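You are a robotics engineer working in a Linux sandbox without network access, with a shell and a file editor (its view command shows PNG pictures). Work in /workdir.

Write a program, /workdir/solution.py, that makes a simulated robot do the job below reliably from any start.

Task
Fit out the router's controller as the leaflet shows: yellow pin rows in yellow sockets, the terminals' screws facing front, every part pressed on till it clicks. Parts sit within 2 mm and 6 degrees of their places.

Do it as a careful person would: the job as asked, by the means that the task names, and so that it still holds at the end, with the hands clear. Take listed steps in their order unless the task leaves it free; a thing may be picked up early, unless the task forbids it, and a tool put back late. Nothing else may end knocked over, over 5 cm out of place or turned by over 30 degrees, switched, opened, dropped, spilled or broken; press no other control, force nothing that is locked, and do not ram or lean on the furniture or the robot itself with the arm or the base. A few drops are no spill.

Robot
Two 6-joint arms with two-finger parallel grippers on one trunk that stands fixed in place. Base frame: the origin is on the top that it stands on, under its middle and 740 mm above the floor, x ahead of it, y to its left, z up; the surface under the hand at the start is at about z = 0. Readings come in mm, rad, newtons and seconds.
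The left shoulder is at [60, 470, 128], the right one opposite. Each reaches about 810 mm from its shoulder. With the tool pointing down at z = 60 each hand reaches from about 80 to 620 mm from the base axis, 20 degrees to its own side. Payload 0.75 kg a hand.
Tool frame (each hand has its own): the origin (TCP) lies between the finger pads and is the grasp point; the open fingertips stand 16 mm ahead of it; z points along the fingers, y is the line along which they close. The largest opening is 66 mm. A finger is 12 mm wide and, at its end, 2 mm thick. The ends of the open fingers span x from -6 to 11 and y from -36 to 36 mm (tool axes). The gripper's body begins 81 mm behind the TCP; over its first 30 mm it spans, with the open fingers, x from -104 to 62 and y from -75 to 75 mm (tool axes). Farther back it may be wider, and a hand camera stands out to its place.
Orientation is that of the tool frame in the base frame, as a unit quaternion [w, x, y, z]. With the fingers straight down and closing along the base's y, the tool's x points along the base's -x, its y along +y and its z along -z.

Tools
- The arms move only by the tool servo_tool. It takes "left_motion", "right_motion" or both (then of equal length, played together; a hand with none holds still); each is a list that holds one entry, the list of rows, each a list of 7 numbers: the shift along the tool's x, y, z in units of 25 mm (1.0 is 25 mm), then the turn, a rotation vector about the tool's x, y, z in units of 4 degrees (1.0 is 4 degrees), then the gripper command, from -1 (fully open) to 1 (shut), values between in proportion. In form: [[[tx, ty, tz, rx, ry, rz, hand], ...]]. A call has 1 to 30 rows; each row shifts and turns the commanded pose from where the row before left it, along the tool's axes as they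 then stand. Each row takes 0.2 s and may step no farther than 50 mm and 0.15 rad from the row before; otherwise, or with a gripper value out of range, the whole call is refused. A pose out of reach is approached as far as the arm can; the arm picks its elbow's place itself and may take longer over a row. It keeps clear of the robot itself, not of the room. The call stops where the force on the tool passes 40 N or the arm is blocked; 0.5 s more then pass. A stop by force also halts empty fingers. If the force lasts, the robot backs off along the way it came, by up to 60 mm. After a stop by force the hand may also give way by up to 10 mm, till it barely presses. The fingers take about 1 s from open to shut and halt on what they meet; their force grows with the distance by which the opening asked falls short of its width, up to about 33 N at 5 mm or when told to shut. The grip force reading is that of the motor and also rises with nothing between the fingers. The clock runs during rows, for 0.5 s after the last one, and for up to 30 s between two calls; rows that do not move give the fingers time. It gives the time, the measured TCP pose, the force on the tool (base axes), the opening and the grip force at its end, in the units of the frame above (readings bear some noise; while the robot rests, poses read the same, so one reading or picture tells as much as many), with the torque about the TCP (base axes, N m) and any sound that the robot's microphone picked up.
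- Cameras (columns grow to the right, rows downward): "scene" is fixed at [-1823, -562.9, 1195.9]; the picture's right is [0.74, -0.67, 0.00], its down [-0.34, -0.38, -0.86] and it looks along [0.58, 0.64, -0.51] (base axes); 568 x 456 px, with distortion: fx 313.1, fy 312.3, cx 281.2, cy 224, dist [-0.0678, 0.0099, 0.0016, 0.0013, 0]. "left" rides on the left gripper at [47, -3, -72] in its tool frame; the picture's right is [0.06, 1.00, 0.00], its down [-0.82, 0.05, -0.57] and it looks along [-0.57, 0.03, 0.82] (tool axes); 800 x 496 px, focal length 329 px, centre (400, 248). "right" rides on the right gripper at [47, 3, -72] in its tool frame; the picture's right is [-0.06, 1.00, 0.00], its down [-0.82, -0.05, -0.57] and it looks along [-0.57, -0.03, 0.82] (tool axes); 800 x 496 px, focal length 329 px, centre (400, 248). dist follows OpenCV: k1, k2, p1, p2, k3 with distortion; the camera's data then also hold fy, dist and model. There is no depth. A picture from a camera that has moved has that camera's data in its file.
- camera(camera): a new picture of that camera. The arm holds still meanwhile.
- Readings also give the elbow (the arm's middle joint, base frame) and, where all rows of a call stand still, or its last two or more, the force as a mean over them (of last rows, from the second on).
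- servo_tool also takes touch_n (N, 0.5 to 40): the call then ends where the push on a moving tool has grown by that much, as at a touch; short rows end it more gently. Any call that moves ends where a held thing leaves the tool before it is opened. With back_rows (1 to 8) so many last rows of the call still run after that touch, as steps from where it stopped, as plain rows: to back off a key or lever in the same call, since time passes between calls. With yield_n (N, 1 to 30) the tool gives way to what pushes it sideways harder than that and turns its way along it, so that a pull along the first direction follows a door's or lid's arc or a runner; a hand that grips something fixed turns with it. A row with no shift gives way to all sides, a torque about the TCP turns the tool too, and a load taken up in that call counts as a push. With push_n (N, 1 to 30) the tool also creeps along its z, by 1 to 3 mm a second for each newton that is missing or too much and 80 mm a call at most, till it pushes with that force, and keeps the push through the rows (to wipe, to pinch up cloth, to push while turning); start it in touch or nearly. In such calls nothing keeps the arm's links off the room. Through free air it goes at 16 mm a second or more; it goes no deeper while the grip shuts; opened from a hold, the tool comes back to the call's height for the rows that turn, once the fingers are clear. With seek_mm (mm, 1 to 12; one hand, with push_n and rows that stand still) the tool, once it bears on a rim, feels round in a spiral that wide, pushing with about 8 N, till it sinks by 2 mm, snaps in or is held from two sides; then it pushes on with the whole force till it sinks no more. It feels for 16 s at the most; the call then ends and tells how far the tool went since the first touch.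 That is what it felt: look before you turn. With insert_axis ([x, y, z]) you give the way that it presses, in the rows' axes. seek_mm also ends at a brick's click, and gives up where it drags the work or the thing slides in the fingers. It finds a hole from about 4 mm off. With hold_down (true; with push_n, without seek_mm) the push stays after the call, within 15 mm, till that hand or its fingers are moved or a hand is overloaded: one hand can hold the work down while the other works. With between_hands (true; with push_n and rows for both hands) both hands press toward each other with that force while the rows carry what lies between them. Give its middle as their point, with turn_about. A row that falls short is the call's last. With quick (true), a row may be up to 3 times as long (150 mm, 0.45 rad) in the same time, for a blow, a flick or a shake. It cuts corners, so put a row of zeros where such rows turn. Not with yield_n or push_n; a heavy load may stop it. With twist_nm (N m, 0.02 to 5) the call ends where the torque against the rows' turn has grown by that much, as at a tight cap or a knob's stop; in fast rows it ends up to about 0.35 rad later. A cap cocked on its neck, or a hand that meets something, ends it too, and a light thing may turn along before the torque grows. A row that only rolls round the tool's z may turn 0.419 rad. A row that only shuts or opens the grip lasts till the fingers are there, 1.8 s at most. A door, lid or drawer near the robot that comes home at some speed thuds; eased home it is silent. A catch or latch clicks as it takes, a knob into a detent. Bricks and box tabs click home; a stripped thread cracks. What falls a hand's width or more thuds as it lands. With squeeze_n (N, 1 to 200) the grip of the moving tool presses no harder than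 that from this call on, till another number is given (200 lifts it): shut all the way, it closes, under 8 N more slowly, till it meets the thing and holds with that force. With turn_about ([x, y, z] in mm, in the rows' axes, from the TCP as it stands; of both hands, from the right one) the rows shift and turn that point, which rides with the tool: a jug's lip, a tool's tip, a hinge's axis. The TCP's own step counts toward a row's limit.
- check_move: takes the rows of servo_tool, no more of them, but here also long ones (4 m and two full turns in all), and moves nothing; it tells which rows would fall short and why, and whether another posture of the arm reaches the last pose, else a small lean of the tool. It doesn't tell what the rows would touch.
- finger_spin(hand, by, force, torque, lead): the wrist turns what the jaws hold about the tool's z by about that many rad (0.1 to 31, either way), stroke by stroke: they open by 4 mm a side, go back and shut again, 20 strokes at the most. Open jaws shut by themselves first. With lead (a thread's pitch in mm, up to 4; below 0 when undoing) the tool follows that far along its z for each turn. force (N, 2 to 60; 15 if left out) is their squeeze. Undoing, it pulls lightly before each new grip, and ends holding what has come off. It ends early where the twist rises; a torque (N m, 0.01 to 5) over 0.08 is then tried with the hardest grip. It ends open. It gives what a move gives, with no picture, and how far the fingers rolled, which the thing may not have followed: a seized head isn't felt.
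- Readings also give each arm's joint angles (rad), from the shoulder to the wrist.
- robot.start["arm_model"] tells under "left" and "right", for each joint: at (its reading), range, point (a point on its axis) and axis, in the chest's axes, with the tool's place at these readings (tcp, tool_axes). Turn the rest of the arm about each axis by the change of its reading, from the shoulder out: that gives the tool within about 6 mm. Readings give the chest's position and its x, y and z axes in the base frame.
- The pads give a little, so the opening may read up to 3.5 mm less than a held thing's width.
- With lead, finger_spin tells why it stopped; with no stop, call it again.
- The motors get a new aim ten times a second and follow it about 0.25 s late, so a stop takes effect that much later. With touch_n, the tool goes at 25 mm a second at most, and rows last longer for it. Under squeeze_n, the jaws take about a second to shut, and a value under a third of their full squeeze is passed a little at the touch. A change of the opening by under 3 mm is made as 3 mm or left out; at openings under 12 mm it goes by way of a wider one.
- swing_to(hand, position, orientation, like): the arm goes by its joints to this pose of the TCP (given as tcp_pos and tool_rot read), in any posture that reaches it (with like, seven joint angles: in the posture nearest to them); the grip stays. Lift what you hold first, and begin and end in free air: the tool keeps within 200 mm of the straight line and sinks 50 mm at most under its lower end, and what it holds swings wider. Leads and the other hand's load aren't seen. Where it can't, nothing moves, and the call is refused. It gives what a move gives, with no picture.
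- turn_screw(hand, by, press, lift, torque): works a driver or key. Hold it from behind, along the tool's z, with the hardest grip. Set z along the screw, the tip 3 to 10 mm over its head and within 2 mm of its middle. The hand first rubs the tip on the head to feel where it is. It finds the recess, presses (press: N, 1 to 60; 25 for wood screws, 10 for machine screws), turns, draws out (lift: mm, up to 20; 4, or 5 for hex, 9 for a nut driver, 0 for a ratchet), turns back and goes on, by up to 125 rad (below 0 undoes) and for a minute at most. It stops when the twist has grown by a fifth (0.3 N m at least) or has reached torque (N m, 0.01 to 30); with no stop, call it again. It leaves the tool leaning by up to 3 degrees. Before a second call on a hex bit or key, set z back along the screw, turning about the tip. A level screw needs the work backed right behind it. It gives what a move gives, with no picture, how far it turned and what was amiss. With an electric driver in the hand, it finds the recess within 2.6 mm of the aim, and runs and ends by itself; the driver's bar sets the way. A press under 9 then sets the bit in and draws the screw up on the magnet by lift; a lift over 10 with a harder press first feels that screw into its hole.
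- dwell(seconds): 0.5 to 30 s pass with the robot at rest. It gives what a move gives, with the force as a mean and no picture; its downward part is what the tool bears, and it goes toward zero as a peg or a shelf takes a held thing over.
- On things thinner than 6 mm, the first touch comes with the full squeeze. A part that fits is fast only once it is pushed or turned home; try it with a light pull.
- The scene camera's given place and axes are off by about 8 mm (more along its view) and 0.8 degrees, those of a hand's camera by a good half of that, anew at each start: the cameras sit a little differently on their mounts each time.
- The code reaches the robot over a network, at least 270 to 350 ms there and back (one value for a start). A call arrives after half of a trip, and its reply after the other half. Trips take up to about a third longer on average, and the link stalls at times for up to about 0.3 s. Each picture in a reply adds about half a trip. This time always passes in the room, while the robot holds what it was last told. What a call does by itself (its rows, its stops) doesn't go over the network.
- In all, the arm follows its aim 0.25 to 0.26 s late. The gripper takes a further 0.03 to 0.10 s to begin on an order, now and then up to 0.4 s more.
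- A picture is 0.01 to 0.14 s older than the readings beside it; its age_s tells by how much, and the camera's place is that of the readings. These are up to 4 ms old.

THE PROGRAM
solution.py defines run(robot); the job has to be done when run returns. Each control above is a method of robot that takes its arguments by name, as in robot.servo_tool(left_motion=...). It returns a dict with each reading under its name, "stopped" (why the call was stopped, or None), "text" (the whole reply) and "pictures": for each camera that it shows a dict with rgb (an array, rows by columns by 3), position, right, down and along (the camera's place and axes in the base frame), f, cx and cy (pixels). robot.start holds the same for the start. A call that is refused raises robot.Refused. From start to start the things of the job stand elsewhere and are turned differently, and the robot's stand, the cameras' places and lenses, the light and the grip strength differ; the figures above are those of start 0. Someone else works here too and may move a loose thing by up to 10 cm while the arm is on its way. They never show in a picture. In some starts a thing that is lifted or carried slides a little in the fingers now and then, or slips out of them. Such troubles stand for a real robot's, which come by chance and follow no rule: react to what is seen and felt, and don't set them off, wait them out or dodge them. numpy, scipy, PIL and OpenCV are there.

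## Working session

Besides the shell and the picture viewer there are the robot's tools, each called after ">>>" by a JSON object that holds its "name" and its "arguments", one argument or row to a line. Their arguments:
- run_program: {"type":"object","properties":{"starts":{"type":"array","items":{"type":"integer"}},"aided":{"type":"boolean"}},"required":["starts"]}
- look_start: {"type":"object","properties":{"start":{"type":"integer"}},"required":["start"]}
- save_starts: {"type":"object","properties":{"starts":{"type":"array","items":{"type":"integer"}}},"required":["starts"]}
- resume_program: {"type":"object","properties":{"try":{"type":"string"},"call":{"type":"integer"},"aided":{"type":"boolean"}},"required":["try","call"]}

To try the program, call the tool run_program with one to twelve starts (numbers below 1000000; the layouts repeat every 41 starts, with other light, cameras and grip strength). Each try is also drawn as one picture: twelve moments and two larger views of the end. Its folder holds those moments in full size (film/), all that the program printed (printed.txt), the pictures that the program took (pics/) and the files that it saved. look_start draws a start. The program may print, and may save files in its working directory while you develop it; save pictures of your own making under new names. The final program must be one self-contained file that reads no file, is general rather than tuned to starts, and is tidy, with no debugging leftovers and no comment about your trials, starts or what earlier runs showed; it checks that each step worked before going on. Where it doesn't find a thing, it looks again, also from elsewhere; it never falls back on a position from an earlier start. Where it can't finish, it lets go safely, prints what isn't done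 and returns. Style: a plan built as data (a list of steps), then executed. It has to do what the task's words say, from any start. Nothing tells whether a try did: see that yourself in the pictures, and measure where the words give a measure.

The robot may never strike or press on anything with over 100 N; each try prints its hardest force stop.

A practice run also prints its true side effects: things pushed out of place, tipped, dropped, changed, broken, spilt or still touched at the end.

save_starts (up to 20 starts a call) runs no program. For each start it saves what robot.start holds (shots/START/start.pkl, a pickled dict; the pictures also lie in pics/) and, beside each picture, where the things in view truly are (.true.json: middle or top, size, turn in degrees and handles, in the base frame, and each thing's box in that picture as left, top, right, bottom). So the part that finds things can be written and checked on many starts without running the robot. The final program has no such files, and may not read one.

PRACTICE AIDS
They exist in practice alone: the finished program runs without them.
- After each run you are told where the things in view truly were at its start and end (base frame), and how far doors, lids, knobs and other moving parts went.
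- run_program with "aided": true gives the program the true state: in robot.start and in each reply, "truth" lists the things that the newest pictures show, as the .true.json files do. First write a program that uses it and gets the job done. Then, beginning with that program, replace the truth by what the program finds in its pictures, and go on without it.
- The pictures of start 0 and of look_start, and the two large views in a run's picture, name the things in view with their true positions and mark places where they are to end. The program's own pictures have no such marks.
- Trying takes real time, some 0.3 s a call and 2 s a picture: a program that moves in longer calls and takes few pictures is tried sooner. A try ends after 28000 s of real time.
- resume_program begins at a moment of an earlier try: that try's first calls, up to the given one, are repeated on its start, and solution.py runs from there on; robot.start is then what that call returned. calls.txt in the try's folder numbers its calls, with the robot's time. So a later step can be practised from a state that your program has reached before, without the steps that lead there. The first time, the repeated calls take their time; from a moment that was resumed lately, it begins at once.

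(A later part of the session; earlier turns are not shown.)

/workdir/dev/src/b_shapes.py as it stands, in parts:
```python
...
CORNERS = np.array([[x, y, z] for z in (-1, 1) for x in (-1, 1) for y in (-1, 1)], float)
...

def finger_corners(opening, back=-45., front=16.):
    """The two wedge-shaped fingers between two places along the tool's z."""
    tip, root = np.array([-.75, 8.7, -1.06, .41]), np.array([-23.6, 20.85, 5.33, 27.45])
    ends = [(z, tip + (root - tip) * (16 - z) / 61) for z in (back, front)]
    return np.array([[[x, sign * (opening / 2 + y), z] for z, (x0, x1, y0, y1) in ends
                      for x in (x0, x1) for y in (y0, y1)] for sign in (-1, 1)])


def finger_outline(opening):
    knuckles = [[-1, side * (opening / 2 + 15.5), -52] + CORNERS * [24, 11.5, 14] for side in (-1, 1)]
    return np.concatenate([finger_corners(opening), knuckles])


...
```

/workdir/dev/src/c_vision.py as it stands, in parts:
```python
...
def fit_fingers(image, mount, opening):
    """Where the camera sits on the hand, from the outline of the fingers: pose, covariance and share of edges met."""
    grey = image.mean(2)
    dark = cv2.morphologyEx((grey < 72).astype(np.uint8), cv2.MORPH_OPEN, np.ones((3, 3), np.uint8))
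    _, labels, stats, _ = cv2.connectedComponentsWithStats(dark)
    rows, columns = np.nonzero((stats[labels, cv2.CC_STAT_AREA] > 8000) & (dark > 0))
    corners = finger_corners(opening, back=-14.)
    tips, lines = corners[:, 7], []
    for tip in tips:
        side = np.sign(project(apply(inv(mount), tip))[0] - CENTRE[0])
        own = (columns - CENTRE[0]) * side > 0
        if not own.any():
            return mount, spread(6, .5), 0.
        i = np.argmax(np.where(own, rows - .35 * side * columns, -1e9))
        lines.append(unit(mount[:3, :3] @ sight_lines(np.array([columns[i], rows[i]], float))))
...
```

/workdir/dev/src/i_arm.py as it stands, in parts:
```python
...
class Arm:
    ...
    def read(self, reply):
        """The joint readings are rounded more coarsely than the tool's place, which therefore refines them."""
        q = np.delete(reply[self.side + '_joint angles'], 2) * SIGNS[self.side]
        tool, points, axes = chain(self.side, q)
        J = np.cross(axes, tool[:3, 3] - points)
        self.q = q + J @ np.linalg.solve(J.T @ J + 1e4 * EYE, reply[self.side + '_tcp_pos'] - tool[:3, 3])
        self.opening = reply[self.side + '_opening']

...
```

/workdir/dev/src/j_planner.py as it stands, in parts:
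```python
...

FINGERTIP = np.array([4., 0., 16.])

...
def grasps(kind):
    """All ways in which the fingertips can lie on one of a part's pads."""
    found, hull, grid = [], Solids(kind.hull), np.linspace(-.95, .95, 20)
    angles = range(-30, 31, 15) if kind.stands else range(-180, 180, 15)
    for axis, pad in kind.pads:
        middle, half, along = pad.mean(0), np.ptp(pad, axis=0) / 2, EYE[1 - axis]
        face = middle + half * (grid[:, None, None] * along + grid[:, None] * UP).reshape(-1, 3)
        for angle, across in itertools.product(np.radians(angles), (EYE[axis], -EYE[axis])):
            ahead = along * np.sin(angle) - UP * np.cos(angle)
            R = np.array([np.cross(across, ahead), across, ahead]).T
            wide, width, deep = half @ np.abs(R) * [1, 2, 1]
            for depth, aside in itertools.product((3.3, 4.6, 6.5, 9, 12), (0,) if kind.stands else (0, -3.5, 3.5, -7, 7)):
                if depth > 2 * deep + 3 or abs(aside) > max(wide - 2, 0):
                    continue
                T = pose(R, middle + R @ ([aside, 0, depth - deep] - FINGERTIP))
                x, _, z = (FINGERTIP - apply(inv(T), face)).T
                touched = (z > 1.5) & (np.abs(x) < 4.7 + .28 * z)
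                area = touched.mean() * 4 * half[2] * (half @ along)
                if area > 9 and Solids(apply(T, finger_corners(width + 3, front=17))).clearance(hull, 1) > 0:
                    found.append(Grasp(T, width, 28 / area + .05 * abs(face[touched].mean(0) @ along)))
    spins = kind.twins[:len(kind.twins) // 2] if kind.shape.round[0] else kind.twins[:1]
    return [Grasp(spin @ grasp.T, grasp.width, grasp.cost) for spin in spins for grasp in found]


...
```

```bash
cd /workdir/dev; export OMP_NUM_THREADS=1 OPENBLAS_NUM_THREADS=1; cp -r src src_v1; python3 - <<'E'
import re
def sub(f,a,b):
    s=open(f).read();assert s.count(a)==1,(f,a,s.count(a));open(f,'w').write(s.replace(a,b))
sub('src/b_shapes.py',"def finger_corners(opening, back=-45., front=16.):","def finger_corners(opening, back=-47., front=16.):")
sub('src/b_shapes.py',"np.array([-.75, 8.7, -1.06, .41]), np.array([-23.6, 20.85, 5.33, 27.45])","np.array([-2.26, 7.49, -.03, 1.48]), np.array([-25.84, 20.03, 6.56, 29.4])")
sub('src/b_shapes.py',"(16 - z) / 61","(16 - z) / 63")
sub('src/b_shapes.py',"[[-1, side * (opening / 2 + 15.5), -52] + CORNERS * [24, 11.5, 14]","[[-2.5, side * (opening / 2 + 17), -54] + CORNERS * [24.5, 12, 14.5]")
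sub('src/c_vision.py',"back=-14.","back=-15.")
sub('src/j_planner.py',"FINGERTIP = np.array([4., 0., 16.])","FINGERTIP = np.array([2.6, 0., 16.])")
sub('src/j_planner.py',"finger_corners(width + 3, front=17)","finger_corners(width + 1, front=17)")
E
grep -n "TROUBLE" ../runs/013_start*/printed.txt ../runs/012_start*/printed.txt ../runs/011_start*/printed.txt | cut -c1-420; cat t30.py; tail -12 ../runs/013_start2/printed.txt | cut -c1-200 | grep -v '^ *$'
```

```text
../runs/013_start0/printed.txt:44:TROUBLE done []
../runs/013_start2/printed.txt:18:TROUBLE the left arm has no clear way []
../runs/013_start3/printed.txt:35:TROUBLE done []
../runs/013_start4/printed.txt:4:TROUBLE the fuse is not where it was []
../runs/013_start5/printed.txt:4:TROUBLE the motor terminal is not where it was []
../runs/013_start5/printed.txt:38:TROUBLE done []
../runs/013_start6/printed.txt:34:TROUBLE done []
../runs/012_start0/printed.txt:111:TROUBLE the left arm was held up ['time: 327.1\nleft_tcp_pos: [86.8, 321.3, 56.1]\nleft_tool_rot: [0.024, 1.0, -0.008, 0.015]\nleft_force: [1.1, 2.9, 5.3]\nleft_moment: [0.23, 0.03, -0.05]\nleft_opening: 32.0\nleft_grip_force: 0.0\nleft_joint angles: [1.421, -0.585, 0.0, 2.7, -0.026, 0.974, -1.724]\nleft_elbow: [42.8, 585.0, 411.1]\nleft hand']
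from dv import *
import os
NM={'stepper driver':'driver','processor module':'module','speed knob':'knob'}
def scene(s):
    f=f'/tmp/scene{s}.pkl'
    sc,S,truth=raw_shots(f'007_start{s}',['survey','part']);sv=[x for x in S if x.e['tag']=='survey']
    if os.path.exists(f):
        sc.calibration,sc.leaflet,P=pickle.load(open(f,'rb'))
    else:
        sc.calibrate(sv);sc.find_leaflet(sv);best={}
        for sh in sv: sc.notice(sh)
        for sh in S:
            if sh.e['tag']!='part': continue
            sc.place(sh);t=sh.e['thing'];k=KINDS[NM.get(t['name'],t['name'])];pts=sc.spots(k,sh,(sh.hidden>0)|sc.board_mask(sh,k));c=min(pts+[np.array(t['centre'])+[0,0,99]],key=lambda p:norm(p-t['centre']))
            if norm(c-t["centre"])>25: c=np.array(t["centre"])
            seen=sc.locate(k,sh,c,effort=4);key=tuple(t['centre'])
            if key not in best or seen.trust>best[key][1].trust: best[key]=(k.name,seen)
        P=list(best.values());pickle.dump((sc.calibration,sc.leaflet,P),open(f,'wb'))
    sc.parts=[Part(KINDS[n],seen) for n,seen in P if seen.trust>.45]
    return sc
class FakeArm(Arm):
    def __init__(s,side,cal):
        s.side=side;s.calibration=cal;s.q=cal.joints(side,home(side));s.part=s.hold=None;s.width=s.opening=66
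def ang(g): return f"{'xy'[int(abs(g.T[1,1])>.5)]}{g.width:.0f}/{np.degrees(np.arccos(-g.T[2,2])):.0f}@{apply(g.T,FINGERTIP).round(1)}"
if __name__=='__main__':
  t=time.time();print({n:len(grasps(k)) for n,k in KINDS.items()},time.time()-t)
  for s in map(int,sys.argv[1:]):
    sc=scene(s);arms={x:FakeArm(x,sc.calibration) for x in SHOULDER};pl=Planner(sc,arms);print(s,'board',sc.fixture('board')[:2,3])
    for name,seats in PLAN:
        seats=list(seats)
        for p in [p for p in sc.parts if p.kind is seats[0].kind][:len(seats)]:
            t=time.time();c,o=pl.from_table(p,p.T,seats);msg=f"{p.kind.name[:6]} {p.centre.round()} tilt {np.degrees(np.arccos(p.T[2,2])):.0f} cost {c:.1f} {time.time()-t:.1f}s"
            if o:
                A=arms[o.side];msg+=f" {o.side[0]} {o.cost:.1f} {ang(o.grasp)} +{o.opening-o.grasp.width:.0f}";A.part=p;A.hold=inv(o.grasp.T)
                st=pl.seating(o.side,o.grasp,seats,pl.room(p))
                if st: msg+=f" seat {st.cost:.1f}"
                elif c<20:
                    c2,_,st,op=pl.best_pair([Option(0,o.side,o.grasp,0)],pl.seatings(OTHER[o.side],p,seats));t=time.time()
                    try: q=pl.meeting(A,arms[OTHER[o.side]],st.grasp);msg+=f" PASS x{c2-st.cost:.1f} {ang(st.grasp)} seat {st.cost:.1f} q{q.round(1)} {time.time()-t:.1f}s"
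                    except Trouble as e: msg+=str(e)
                A.part=None;seat=st.seat if st else seats[0];seats.remove(seat);p.T=sc.fixture('board')@seat.T
            print(' ',msg)
pass 0.2169482459672184
44 inspect relay trust 0.81 share 0.83 moved [-0.2, -0.3, -0.3, 0.3, 0.2, -0.3]
46 close_in relay trust 0.85 share 1.00 moved [2.1, 4.5, 0.5, -4.8, 1.6, 0.6]
48 close_in relay trust 0.87 share 1.00 moved [-0.0, 0.2, 0.2, 0.8, 0.0, -0.2]
50 close_in relay trust 0.81 share 1.00 moved [-0.0, -0.1, -0.1, 0.3, 0.1, 0.1]
51 miss miss [-0.31, -0.17, -0.81]
52 gripped opening 14.8 width 15.6
TROUBLE the left arm has no clear way []
```

```bash
cd /workdir; ls; ls dev dev/src; wc -l dev/src/*.py; cat dev/mk.sh; cat dev/rec.py
```

```text
dev
pics
runs
shots
solution.py
start0
dev:
arm0.py
base0.py
bmodel.py
board1.pkl
board2.pkl
cal1.pkl
cal7.pkl
dv.py
e1.py
e2.py
e3.py
e4.py
e5.py
e6.py
e7.py
e8.py
geo.py
kin.py
lv.py
mk.sh
ov.py
pm2.py
pmodel.py
pp.pkl
rec.py
src
src_v1
t1.py
t10.py
t11.py
t12.py
t13.py
t14.py
t15.py
t16.py
t17.py
t18.py
t19.py
t2.py
t20.py
t21.py
t22.py
t23.py
t24.py
t25.py
t26.py
t27.py
t28.py
t29.py
t3.py
t30.py
t31.py
t4.py
t40.py
t41.py
t42.py
t43.py
t44.py
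t45.py
t46.py
t47.py
t48.py
t49.py
t5.py
t50.py
t51.py
t6.py
t7.py
t8.py
t9.py
v.py

dev/src:
a_geo.py
b_shapes.py
c_vision.py
d_models.py
e_find.py
f_search.py
g_calibration.py
h_scene.py
i_arm.py
j_planner.py
k_cell.py
  131 dev/src/a_geo.py
  225 dev/src/b_shapes.py
  159 dev/src/c_vision.py
  143 dev/src/d_models.py
   68 dev/src/e_find.py
   91 dev/src/f_search.py
   77 dev/src/g_calibration.py
  198 dev/src/h_scene.py
  118 dev/src/i_arm.py
  249 dev/src/j_planner.py
  184 dev/src/k_cell.py
 1643 total
#!/bin/bash
# mk.sh experiment.py : sources + recorder + experiment
cd /workdir/dev; cat src/[a-w]_*.py rec.py "$@" > ../solution.py; python3 -m py_compile ../solution.py && wc -l ../solution.py; rm -rf ../__pycache__

# ---- dev recorder
import pickle, time
LOG=[];COUNTER=[0]
class Rec:
    def __init__(s,robot): s.r=robot; s.start=robot.start; s.Refused=robot.Refused; LOG.append(dict(kind='start',o={k:v for k,v in robot.start.items() if k!='pictures'}))
    def __getattr__(s,n):
        f=getattr(s.r,n)
        def g(**k):
            if CELL: SNAPS[COUNTER[0]]=snapshot(CELL[0])
            t=time.time(); o=f(**k); COUNTER[0]+=1
            LOG.append(dict(kind=n,args=k,o={a:b for a,b in o.items() if a!='pictures'},real=time.time()-t,call=COUNTER[0],cpu=time.process_time())); return o
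        return g
def note(**k): LOG.append(dict(kind='note',**k))
def save(): pickle.dump(LOG,open('log.pkl','wb'));pickle.dump(SNAPS,open('snaps.pkl','wb'))
CELL=[];SNAPS={}
SEATS=[seat for _,seats in PLAN for seat in seats]
def snapshot(c):
    sc=c.scene
    return pickle.dumps(dict(terms=sc.calibration.terms,marks=sc.calibration.marks,scene={k:v for k,v in vars(sc).items() if k not in('calibration','parts')},
        parts=[{**vars(p),'kind':p.kind.name,'seat':SEATS.index(p.seat) if p.seat else None} for p in sc.parts],
        arms={s:{**{k:v for k,v in vars(a).items() if k not in('robot','calibration')},'part':sc.parts.index(a.part) if a.part in sc.parts else None} for s,a in c.arms.items()}))
def restore(robot,blob):
    d=pickle.loads(blob);c=Cell.__new__(Cell);sc=c.scene=Scene();sc.calibration.terms=d['terms'];sc.calibration.marks=d['marks'];vars(sc).update(d['scene']);c.arms={}
    for v in d['parts']:
        p=Part.__new__(Part);vars(p).update(v);p.kind=KINDS[v['kind']];p.seat=None if v['seat'] is None else SEATS[v['seat']];sc.parts.append(p)
    for s,v in d['arms'].items():
        a=c.arms[s]=Arm.__new__(Arm);vars(a).update(v);a.robot=robot;a.calibration=sc.calibration;a.part=None if v['part'] is None else sc.parts[v['part']]
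    c.planner=Planner(sc,c.arms);return c
def f6(T): return np.r_[T[:3,3],np.degrees(rotvec(T))].round(1).tolist()
def DEBUG(tag,shot,**k):
    e=dict(kind='debug',tag=tag,call=COUNTER[0]);txt=''
    if shot is not None: e.update(side=shot.side,q=shot.q,opening=shot.opening,tool=shot.tool,camera=shot.camera,bodies=shot.bodies)
    for a,b in k.items():
        if a=='seen': e.update(T=b.T,trust=b.trust,covariance=b.covariance);txt+=f' trust {b.trust:.2f} share {b.share:.2f}'
        elif a=='kind': e['name']=b.name;txt+=' '+b.name
        elif a=='scene':
            e.update(mounts=b.mounts,greys=b.greys,terms={s:x.copy() for s,x in b.calibration.terms.items()},marks={s:x.copy() for s,x in b.calibration.marks.items()},leaflet=b.leaflet,parts=[(p.kind.name,p.T,p.trust) for p in b.parts])
            txt+=f" board {b.calibration.marks['board'].round(2)} "+' '.join(f'{p.kind.name[:3]}{p.centre.round().astype(int).tolist()}{p.trust:.2f}' for p in b.parts).replace(', ',',')
        else:
            e[a]=b
            if a not in('before','T','covariance'): txt+=f' {a} {np.round(b,2).tolist() if isinstance(b,(float,np.ndarray,np.floating)) else b}'
    if 'before' in e:
        F=shot.tool if tag in('inspect','close_in') else np.eye(4);m=KINDS[e['name']].shape.middle if 'name' in e else np.zeros(3);x=offset(e['T'],e['before'],m)
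        txt+=f" moved {np.r_[x[:3]@F[:3,:3],np.degrees(x[3:]@F[:3,:3])].round(1).tolist()}"
    LOG.append(e)
    if tag!='survey': print(COUNTER[0],tag+txt,flush=True)
```

```bash
cd /workdir/dev/src; cat a_geo.py b_shapes.py
```

```text
import functools
import itertools

import cv2
import numpy as np
from scipy.spatial.transform import Rotation

# ---------------------------------------------------------------- geometry (mm, rad)

EYE = np.eye(3)
UP = np.array([0., 0., 1.])
DOWN = np.diag([-1., 1., -1.])


def rot(v):
    return cv2.Rodrigues(np.asarray(v, float))[0]


def rotvec(R):
    return Rotation.from_matrix(R[:3, :3]).as_rotvec()


def rx(deg):
    return rot([np.radians(deg), 0, 0])


def ry(deg):
    return rot([0, np.radians(deg), 0])


def rz(deg):
    return rot([0, 0, np.radians(deg)])


def pose(R=EYE, p=(0, 0, 0)):
    T = np.eye(4)
    T[:3, :3] = R[:3, :3]
    T[:3, 3] = p
    return T


def shift(x=0., y=0., z=0.):
    return pose(EYE, (x, y, z))


def inv(T):
    return pose(T[:3, :3].T, -T[:3, :3].T @ T[:3, 3])


def step(x):
    return pose(rot(x[3:6]), x[:3])


def unstep(T):
    return np.r_[T[:3, 3], rotvec(T)]


def apply(T, P):
    return np.asarray(P) @ T[:3, :3].T + T[:3, 3]


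def norm(v):
    return np.linalg.norm(v, axis=-1)


def unit(v):
    return v / np.maximum(norm(v), 1e-9)[..., None]


def gap(A, B):
    """Distance (mm) and angle (degrees) between two poses."""
    return norm(A[:3, 3] - B[:3, 3]), np.degrees(norm(rotvec(A[:3, :3].T @ B[:3, :3])))


def blend(A, B, t):
    return A @ step(t * unstep(inv(A) @ B))


def square_up(R):
    u, _, vt = np.linalg.svd(R)
    return u @ vt


# ---------------------------------------------------------------- arm kinematics

SHOULDER = {'left': np.array([60., 470., 128.]), 'right': np.array([60., -470., 128.])}
UPPER, FORE, HAND = np.array([60., 0., 300.]), 300., 199.8
LOW = np.array([-3.05, -1.81, 0.04, -3.05, 0.1, -3.05])
HIGH = np.array([3.05, 1.22, 3.1, 3.05, 2.19, 3.05])


def about_z(a):
    c, s = np.cos(a), np.sin(a)
    return np.array([[c, -s, 0], [s, c, 0], [0, 0, 1]])


def about_y(a):
    c, s = np.cos(a), np.sin(a)
    return np.array([[c, 0, s], [0, 1, 0], [-s, 0, c]])


def chain(side, q):
    """Tool pose, and a point on and the direction of each joint's axis."""
    R1 = about_z(q[0])
    R2 = R1 @ about_y(q[1])
    R3 = R2 @ about_y(q[2])
    R4 = R3 @ about_z(q[3])
    R6 = R4 @ about_y(q[4]) @ about_z(q[5])
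    s = SHOULDER[side]
    e = s + R2 @ UPPER
    w = e + R3[:, 2] * FORE
    return (pose(R6, w + R6[:, 2] * HAND), np.array([s, s, e, w, w, w]),
            np.array([UP, R1[:, 1], R1[:, 1], R3[:, 2], R4[:, 1], R6[:, 2]]))


def forward(side, q):
    return chain(side, q)[0]


def inverse(side, T):
    """Joint angles (elbow up, wrist bent forward) for a tool pose, or None beyond reach."""
    d = T[:3, 3] - HAND * T[:3, 2] - SHOULDER[side]
    a, D = norm(UPPER), norm(d)
    if not 60 < D < a + FORE - 1:
        return None
    waist, lean = np.arctan2(d[1], d[0]), np.arctan2(np.hypot(d[0], d[1]), d[2])
    upper = lean - np.arccos((a * a + D * D - FORE ** 2) / (2 * a * D)) - np.arctan2(UPPER[0], UPPER[2])
    fore = lean + np.arccos((FORE ** 2 + D * D - a * a) / (2 * FORE * D))
    W = (about_z(waist) @ about_y(fore)).T @ T[:3, :3]
    return np.array([waist, upper, fore - upper, np.arctan2(W[1, 2], W[0, 2]),
                     np.arccos(np.clip(W[2, 2], -1, 1)), np.arctan2(W[2, 1], -W[2, 0])])


# ---------------------------------------------------------------- colours

# material: hue range (degrees; None for greys), saturation range, brightness range (the table is 128)
COLOURS = {
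    'table': (None, (0, .04), (64, 200)),
    'mat': ((346, 356), (.2, .35), (70, 255)),
    'board': ((203, 216), (.45, 1), (25, 170)),
    'teal': ((150, 195), (.15, .6), (35, 170)),
    'blue': ((220, 230), (.42, .8), (50, 255)),
    'green': ((105, 140), (.3, .75), (25, 220)),
    'yellow': ((40, 55), (.52, 1), (55, 255)),
    'gold': ((25, 48), (.4, 1), (50, 255)),
    'orange': ((14, 26), (.6, 1), (50, 255)),
    'red': ((359, 368), (.36, .9), (40, 255)),
    'purple': ((268, 290), (.26, .7), (30, 200)),
    'cream': ((22, 45), (.085, .17), (75, 255)),
    'black': (None, (0, .3), (0, 60)),
    'metal': (None, (0, .22), (55, 255)),
    'pins': ((25, 48), (.35, 1), (45, 255)),
    'screw': (None, (0, .3), (25, 255)),
    'hole': (None, (0, 1), (0, 125)),
}
MATERIAL = {name: i for i, name in enumerate(COLOURS)}


def colour_table():
    """How well each colour (64 levels a channel) suits each material, from 0 to 1."""
    levels = np.arange(64, dtype=np.float32) * 4 + 2
    rgb = np.stack(np.meshgrid(levels, levels, levels, indexing='ij'), -1).reshape(1, -1, 3)
    hue, sat, val = cv2.cvtColor(rgb, cv2.COLOR_RGB2HSV)[0].T
    table = []
    for hues, sats, vals in COLOURS.values():
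        miss = (np.maximum(np.maximum(sats[0] - sat, sat - sats[1]), 0) / (.015 + .1 * sat + 2.5 / val)) ** 2
        miss += (np.maximum(np.maximum(vals[0] - val, val - vals[1]), 0) / (6 + .08 * val)) ** 2
        if hues:
            off = np.abs((hue - np.mean(hues) + 180) % 360 - 180) - (hues[1] - hues[0]) / 2
            miss += (np.maximum(off, 0) / (1.5 + 120 / (sat * val + 12))) ** 2
        table.append(np.exp(-miss / 2))
    return np.array(table, np.float32)


SUITS = colour_table()
GROUND = SUITS[[MATERIAL[m] for m in ('table', 'mat', 'board')]].max(0)
PLAIN = [MATERIAL[m] for m in COLOURS if m not in ('metal', 'pins', 'screw', 'hole')]
LIKELIEST = np.where(SUITS[PLAIN].max(0) > .6, np.array(PLAIN)[SUITS[PLAIN].argmax(0)], -1)
MERIT = SUITS - .9 * GROUND - .1
MERIT[MATERIAL['pins']] = .3 + .6 * SUITS[MATERIAL['pins']] - .55 * GROUND


def colour_index(image):
    c = np.clip(image, 0, 255).astype(np.int32) >> 2
    return c[..., 0] << 12 | c[..., 1] << 6 | c[..., 2]


# ---------------------------------------------------------------- solids

CORNERS = np.array([[x, y, z] for z in (-1, 1) for x in (-1, 1) for y in (-1, 1)], float)
NOTHING = np.zeros((0, 8, 3))
FACES = np.array([[0, 1, 4], [2, 3, 6], [0, 2, 4], [1, 3, 5], [0, 1, 2], [4, 5, 6]])


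def box(material, x, y, length, width, bottom, top):
    return MATERIAL[material], 0, x, y, (bottom + top) / 2, length / 2, width / 2, (top - bottom) / 2


def disc(material, x, y, radius, bottom, top):
    return MATERIAL[material], 1, x, y, (bottom + top) / 2, radius, radius, (top - bottom) / 2


def block(x, y, z):
    """The corners of a box, from its extents along the axes."""
    low, high = np.array([x, y, z], float).T
    return (low + high) / 2 + (high - low) / 2 * CORNERS


def beam(a, b, half):
    along = unit(b - a)
    across = unit(np.cross(along, UP + [1e-3, 2e-3, 0]))
    return (a + b) / 2 + CORNERS * [half, half, norm(b - a) / 2] @ np.array([across, np.cross(along, across), along])


class Solids:
    """Convex six-faced bodies, each given by its eight corners: things that hide or stand in the way."""

    def __init__(self, corners):
        self.corners = np.reshape(corners, (-1, 8, 3))
        a, b, c = np.moveaxis(self.corners[:, FACES], 2, 0)
        normal = unit(np.cross(b - a, c - a))
        self.normal = normal * np.sign(((a - self.corners.mean(1)[:, None]) * normal).sum(2))[..., None]
        self.level = (self.normal * a).sum(2)
        self.low, self.high = self.corners.min(1), self.corners.max(1)

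    def clearance(self, other, within=25.):
        """A lower bound of the distance to the other bodies, below zero where they may overlap."""
        near = ((self.low[:, None] < other.high + within) & (self.high[:, None] > other.low - within)).all(2)
        if not near.any():
            return within
        i, j = np.nonzero(near)
        gaps = np.maximum(*[((a.normal[m] @ b.corners[n].transpose(0, 2, 1)).min(2) - a.level[m]).max(1)
                            for a, m, b, n in ((self, i, other, j), (other, j, self, i))])
        close = gaps < within
        if not close.any():
            return within
        pair = self.corners[i[close]], other.corners[j[close]]
        a, b = (corners[:, [1, 2, 4, 5, 6, 7]] - corners[:, [0, 0, 0, 1, 2, 3]] for corners in pair)
        axes = unit(np.cross(a[:, :, None], b[:, None]).reshape(-1, 36, 3) + 1e-6)
        a, b = (axes @ corners.transpose(0, 2, 1) for corners in pair)
        apart = np.maximum(a.min(2) - b.max(2), b.min(2) - a.max(2)).max(1)
        return min(float(np.maximum(gaps[close], apart).min()), within)

    def hide(self, eye, points, margin=.4):
        """Which points lie behind a body, seen from the eye."""
        if not len(points) or not len(self.corners):
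            return np.zeros(len(points), bool)
        room = (self.level + margin - self.normal @ eye).T[..., None].astype(np.float32)
        rate = self.normal.transpose(1, 0, 2).astype(np.float32) @ (points - eye).T.astype(np.float32)
        t = room / np.where(np.abs(rate) < 1e-6, 1e-6, rate)
        enter, leave = np.where(rate < -1e-6, t, 0).max(0), np.where(rate < -1e-6, np.inf, t).min(0)
        return ((enter < leave) & (enter < 1 - 1.5 / norm(points - eye))).any(0)


class Shape:
    """A thing made of coloured boxes and upright cylinders, with sample points along its edges."""

    def __init__(self, pieces, spacing):
        rows = np.array(pieces, float)
        self.material = np.append(rows[:, 0].astype(int), -1)
        self.round, self.centre, self.half = rows[:, 1] > 0, rows[:, 2:5], rows[:, 5:8]
        self.corners = self.centre[:, None] + self.half[:, None] * CORNERS
        self.points = self.corners.reshape(-1, 3)
        self.middle = (self.points.min(0) + self.points.max(0)) / 2
        self.radius = norm(self.points - self.middle).max()
        self.spacing = spacing
        samples = []
        for i, half in enumerate(self.half):
            if self.round[i]:
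                for a in np.linspace(0, 2 * np.pi, int(np.clip(6.3 * half[0] / spacing, 8, 40)), endpoint=False):
                    out = np.array([np.cos(a), np.sin(a), 0])
                    samples += [(i, *(out + z * UP), *np.cross(UP, out), *out, *(z * UP)) for z in (-1, 1)]
                continue
            for k in range(3):
                for a in (EYE[k - 1], -EYE[k - 1]):
                    for b in (EYE[k - 2], -EYE[k - 2]):
                        samples += [(i, *(a + b + t * EYE[k]), *EYE[k], *a, *b) for t in self.spread(half[k])]
        samples = np.array(samples)
        self.owner = samples[:, 0].astype(int)
        self.samples = self.centre[self.owner] + self.half[self.owner] * samples[:, 1:4]
        self.tangent, self.sides = samples[:, 4:7], samples[:, 7:].reshape(-1, 2, 3)

    def spread(self, half):
        n = int(np.clip((2 * half - .6) / self.spacing, 0, 30))
        return ((np.arange(n) + .5) * 2 / max(n, 1) - 1) * (1 - .3 / half)

    def cast(self, eye, rays):
        """For each ray: the depth at which it meets the shape, the piece (-1 for none) and the face's axis."""
        d = np.where(np.abs(rays) < 1e-9, 1e-9, rays).astype(np.float32).T
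        c, h = (self.centre - eye).astype(np.float32), self.half.astype(np.float32)
        mid, spread = c.T[..., None] / d[:, None], h.T[..., None] / np.abs(d[:, None])
        r = self.round
        if r.any():
            flat = d[0] ** 2 + d[1] ** 2
            square = (h[r, :1] ** 2 - (c[r, 1:2] * d[0] - c[r, :1] * d[1]) ** 2 / flat) / flat
            mid[:2, r], spread[:2, r] = c[r, :2] @ d[:2] / flat, np.sign(square) * np.sqrt(np.abs(square))
        near = mid - spread
        enter = near.max(0)
        enter[(enter > (mid + spread).min(0)) | (enter < 0)] = np.inf
        piece, each = enter.argmin(0), np.arange(len(rays))
        depth = enter[piece, each]
        return depth, np.where(np.isfinite(depth), piece, -1), near[:, piece, each].argmax(0)

    def outline(self, eye):
        """Points on the edges that face the eye, their directions and the pieces they belong to."""
        facing = (np.einsum('nkj,nj->nk', self.sides, eye - self.samples) > 0).any(1)
        points, tangents, owners = [self.samples[facing]], [self.tangent[facing]], [self.owner[facing]]
        for i in np.flatnonzero(self.round):
            to, half = eye - self.centre[i], self.half[i]
            rise = self.spread(half[2])[:, None] * half[2] * UP
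            for sign in (-1, 1):
                a = np.arctan2(to[1], to[0]) + sign * np.arccos(min(half[0] / max(norm(to[:2]), 1e-6), 1))
                points.append(self.centre[i] + half * [np.cos(a), np.sin(a), 0] + rise)
                tangents.append(np.tile(UP, (len(rise), 1)))
                owners.append(np.full(len(rise), i))
        return np.concatenate(points), np.concatenate(tangents), np.concatenate(owners)


# ---------------------------------------------------------------- the robot's own bodies

def finger_corners(opening, back=-47., front=16.):
    """The two wedge-shaped fingers between two places along the tool's z."""
    tip, root = np.array([-2.26, 7.49, -.03, 1.48]), np.array([-25.84, 20.03, 6.56, 29.4])
    ends = [(z, tip + (root - tip) * (16 - z) / 63) for z in (back, front)]
    return np.array([[[x, sign * (opening / 2 + y), z] for z, (x0, x1, y0, y1) in ends
                      for x in (x0, x1) for y in (y0, y1)] for sign in (-1, 1)])


def finger_outline(opening):
    knuckles = [[-2.5, side * (opening / 2 + 17), -54] + CORNERS * [24.5, 12, 14.5] for side in (-1, 1)]
    return np.concatenate([finger_corners(opening), knuckles])


HAND_BODY = np.array([block((-36, 36), (-78, 78), (-115, -58)), block((30, 69), (-19, 19), (-95, -53)),
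                      block((-112, -30), (-32, 32), (-150, -73)), block((-44, 44), (-44, 44), (-240, -110))])


@functools.lru_cache(None)
def hand_corners(opening):
    """The hand for keeping clear of things: the two fingers as they are, then the rest with a margin."""
    return np.concatenate([finger_corners(opening), finger_outline(opening + 4)[2:], HAND_BODY])


def stand_corners():
    """The mast and the two arms' feet."""
    parts = [block((-53, 53), (-53, 53), (0, 75)), block((-30, 30), (-30, 30), (0, 900))]
    for x, y, _ in SHOULDER.values():
        parts += [block((x - 102, x + 102), (y - 48, y + 48), (0, 24)), block((x - 48, x + 48), (y - 102, y + 102), (0, 24)),
                  block((x - 55, x + 55), (y - 55, y + 55), (0, 170))]
        parts += [apply(pose(rz(a), (x, y, 0)), block((-104, 104), (-42, 42), (0, 24))) for a in (45, -45)]
    return np.array(parts)


STAND = stand_corners()
SURROUNDINGS = np.array([block((-400, 900), (-1200, 1200), (-50, 0)), block((660, 900), (-1200, 1200), (0, 900)),
                         block((170, 660), (-900, -490), (0, 55)), block((170, 660), (520, 900), (0, 55))])
```

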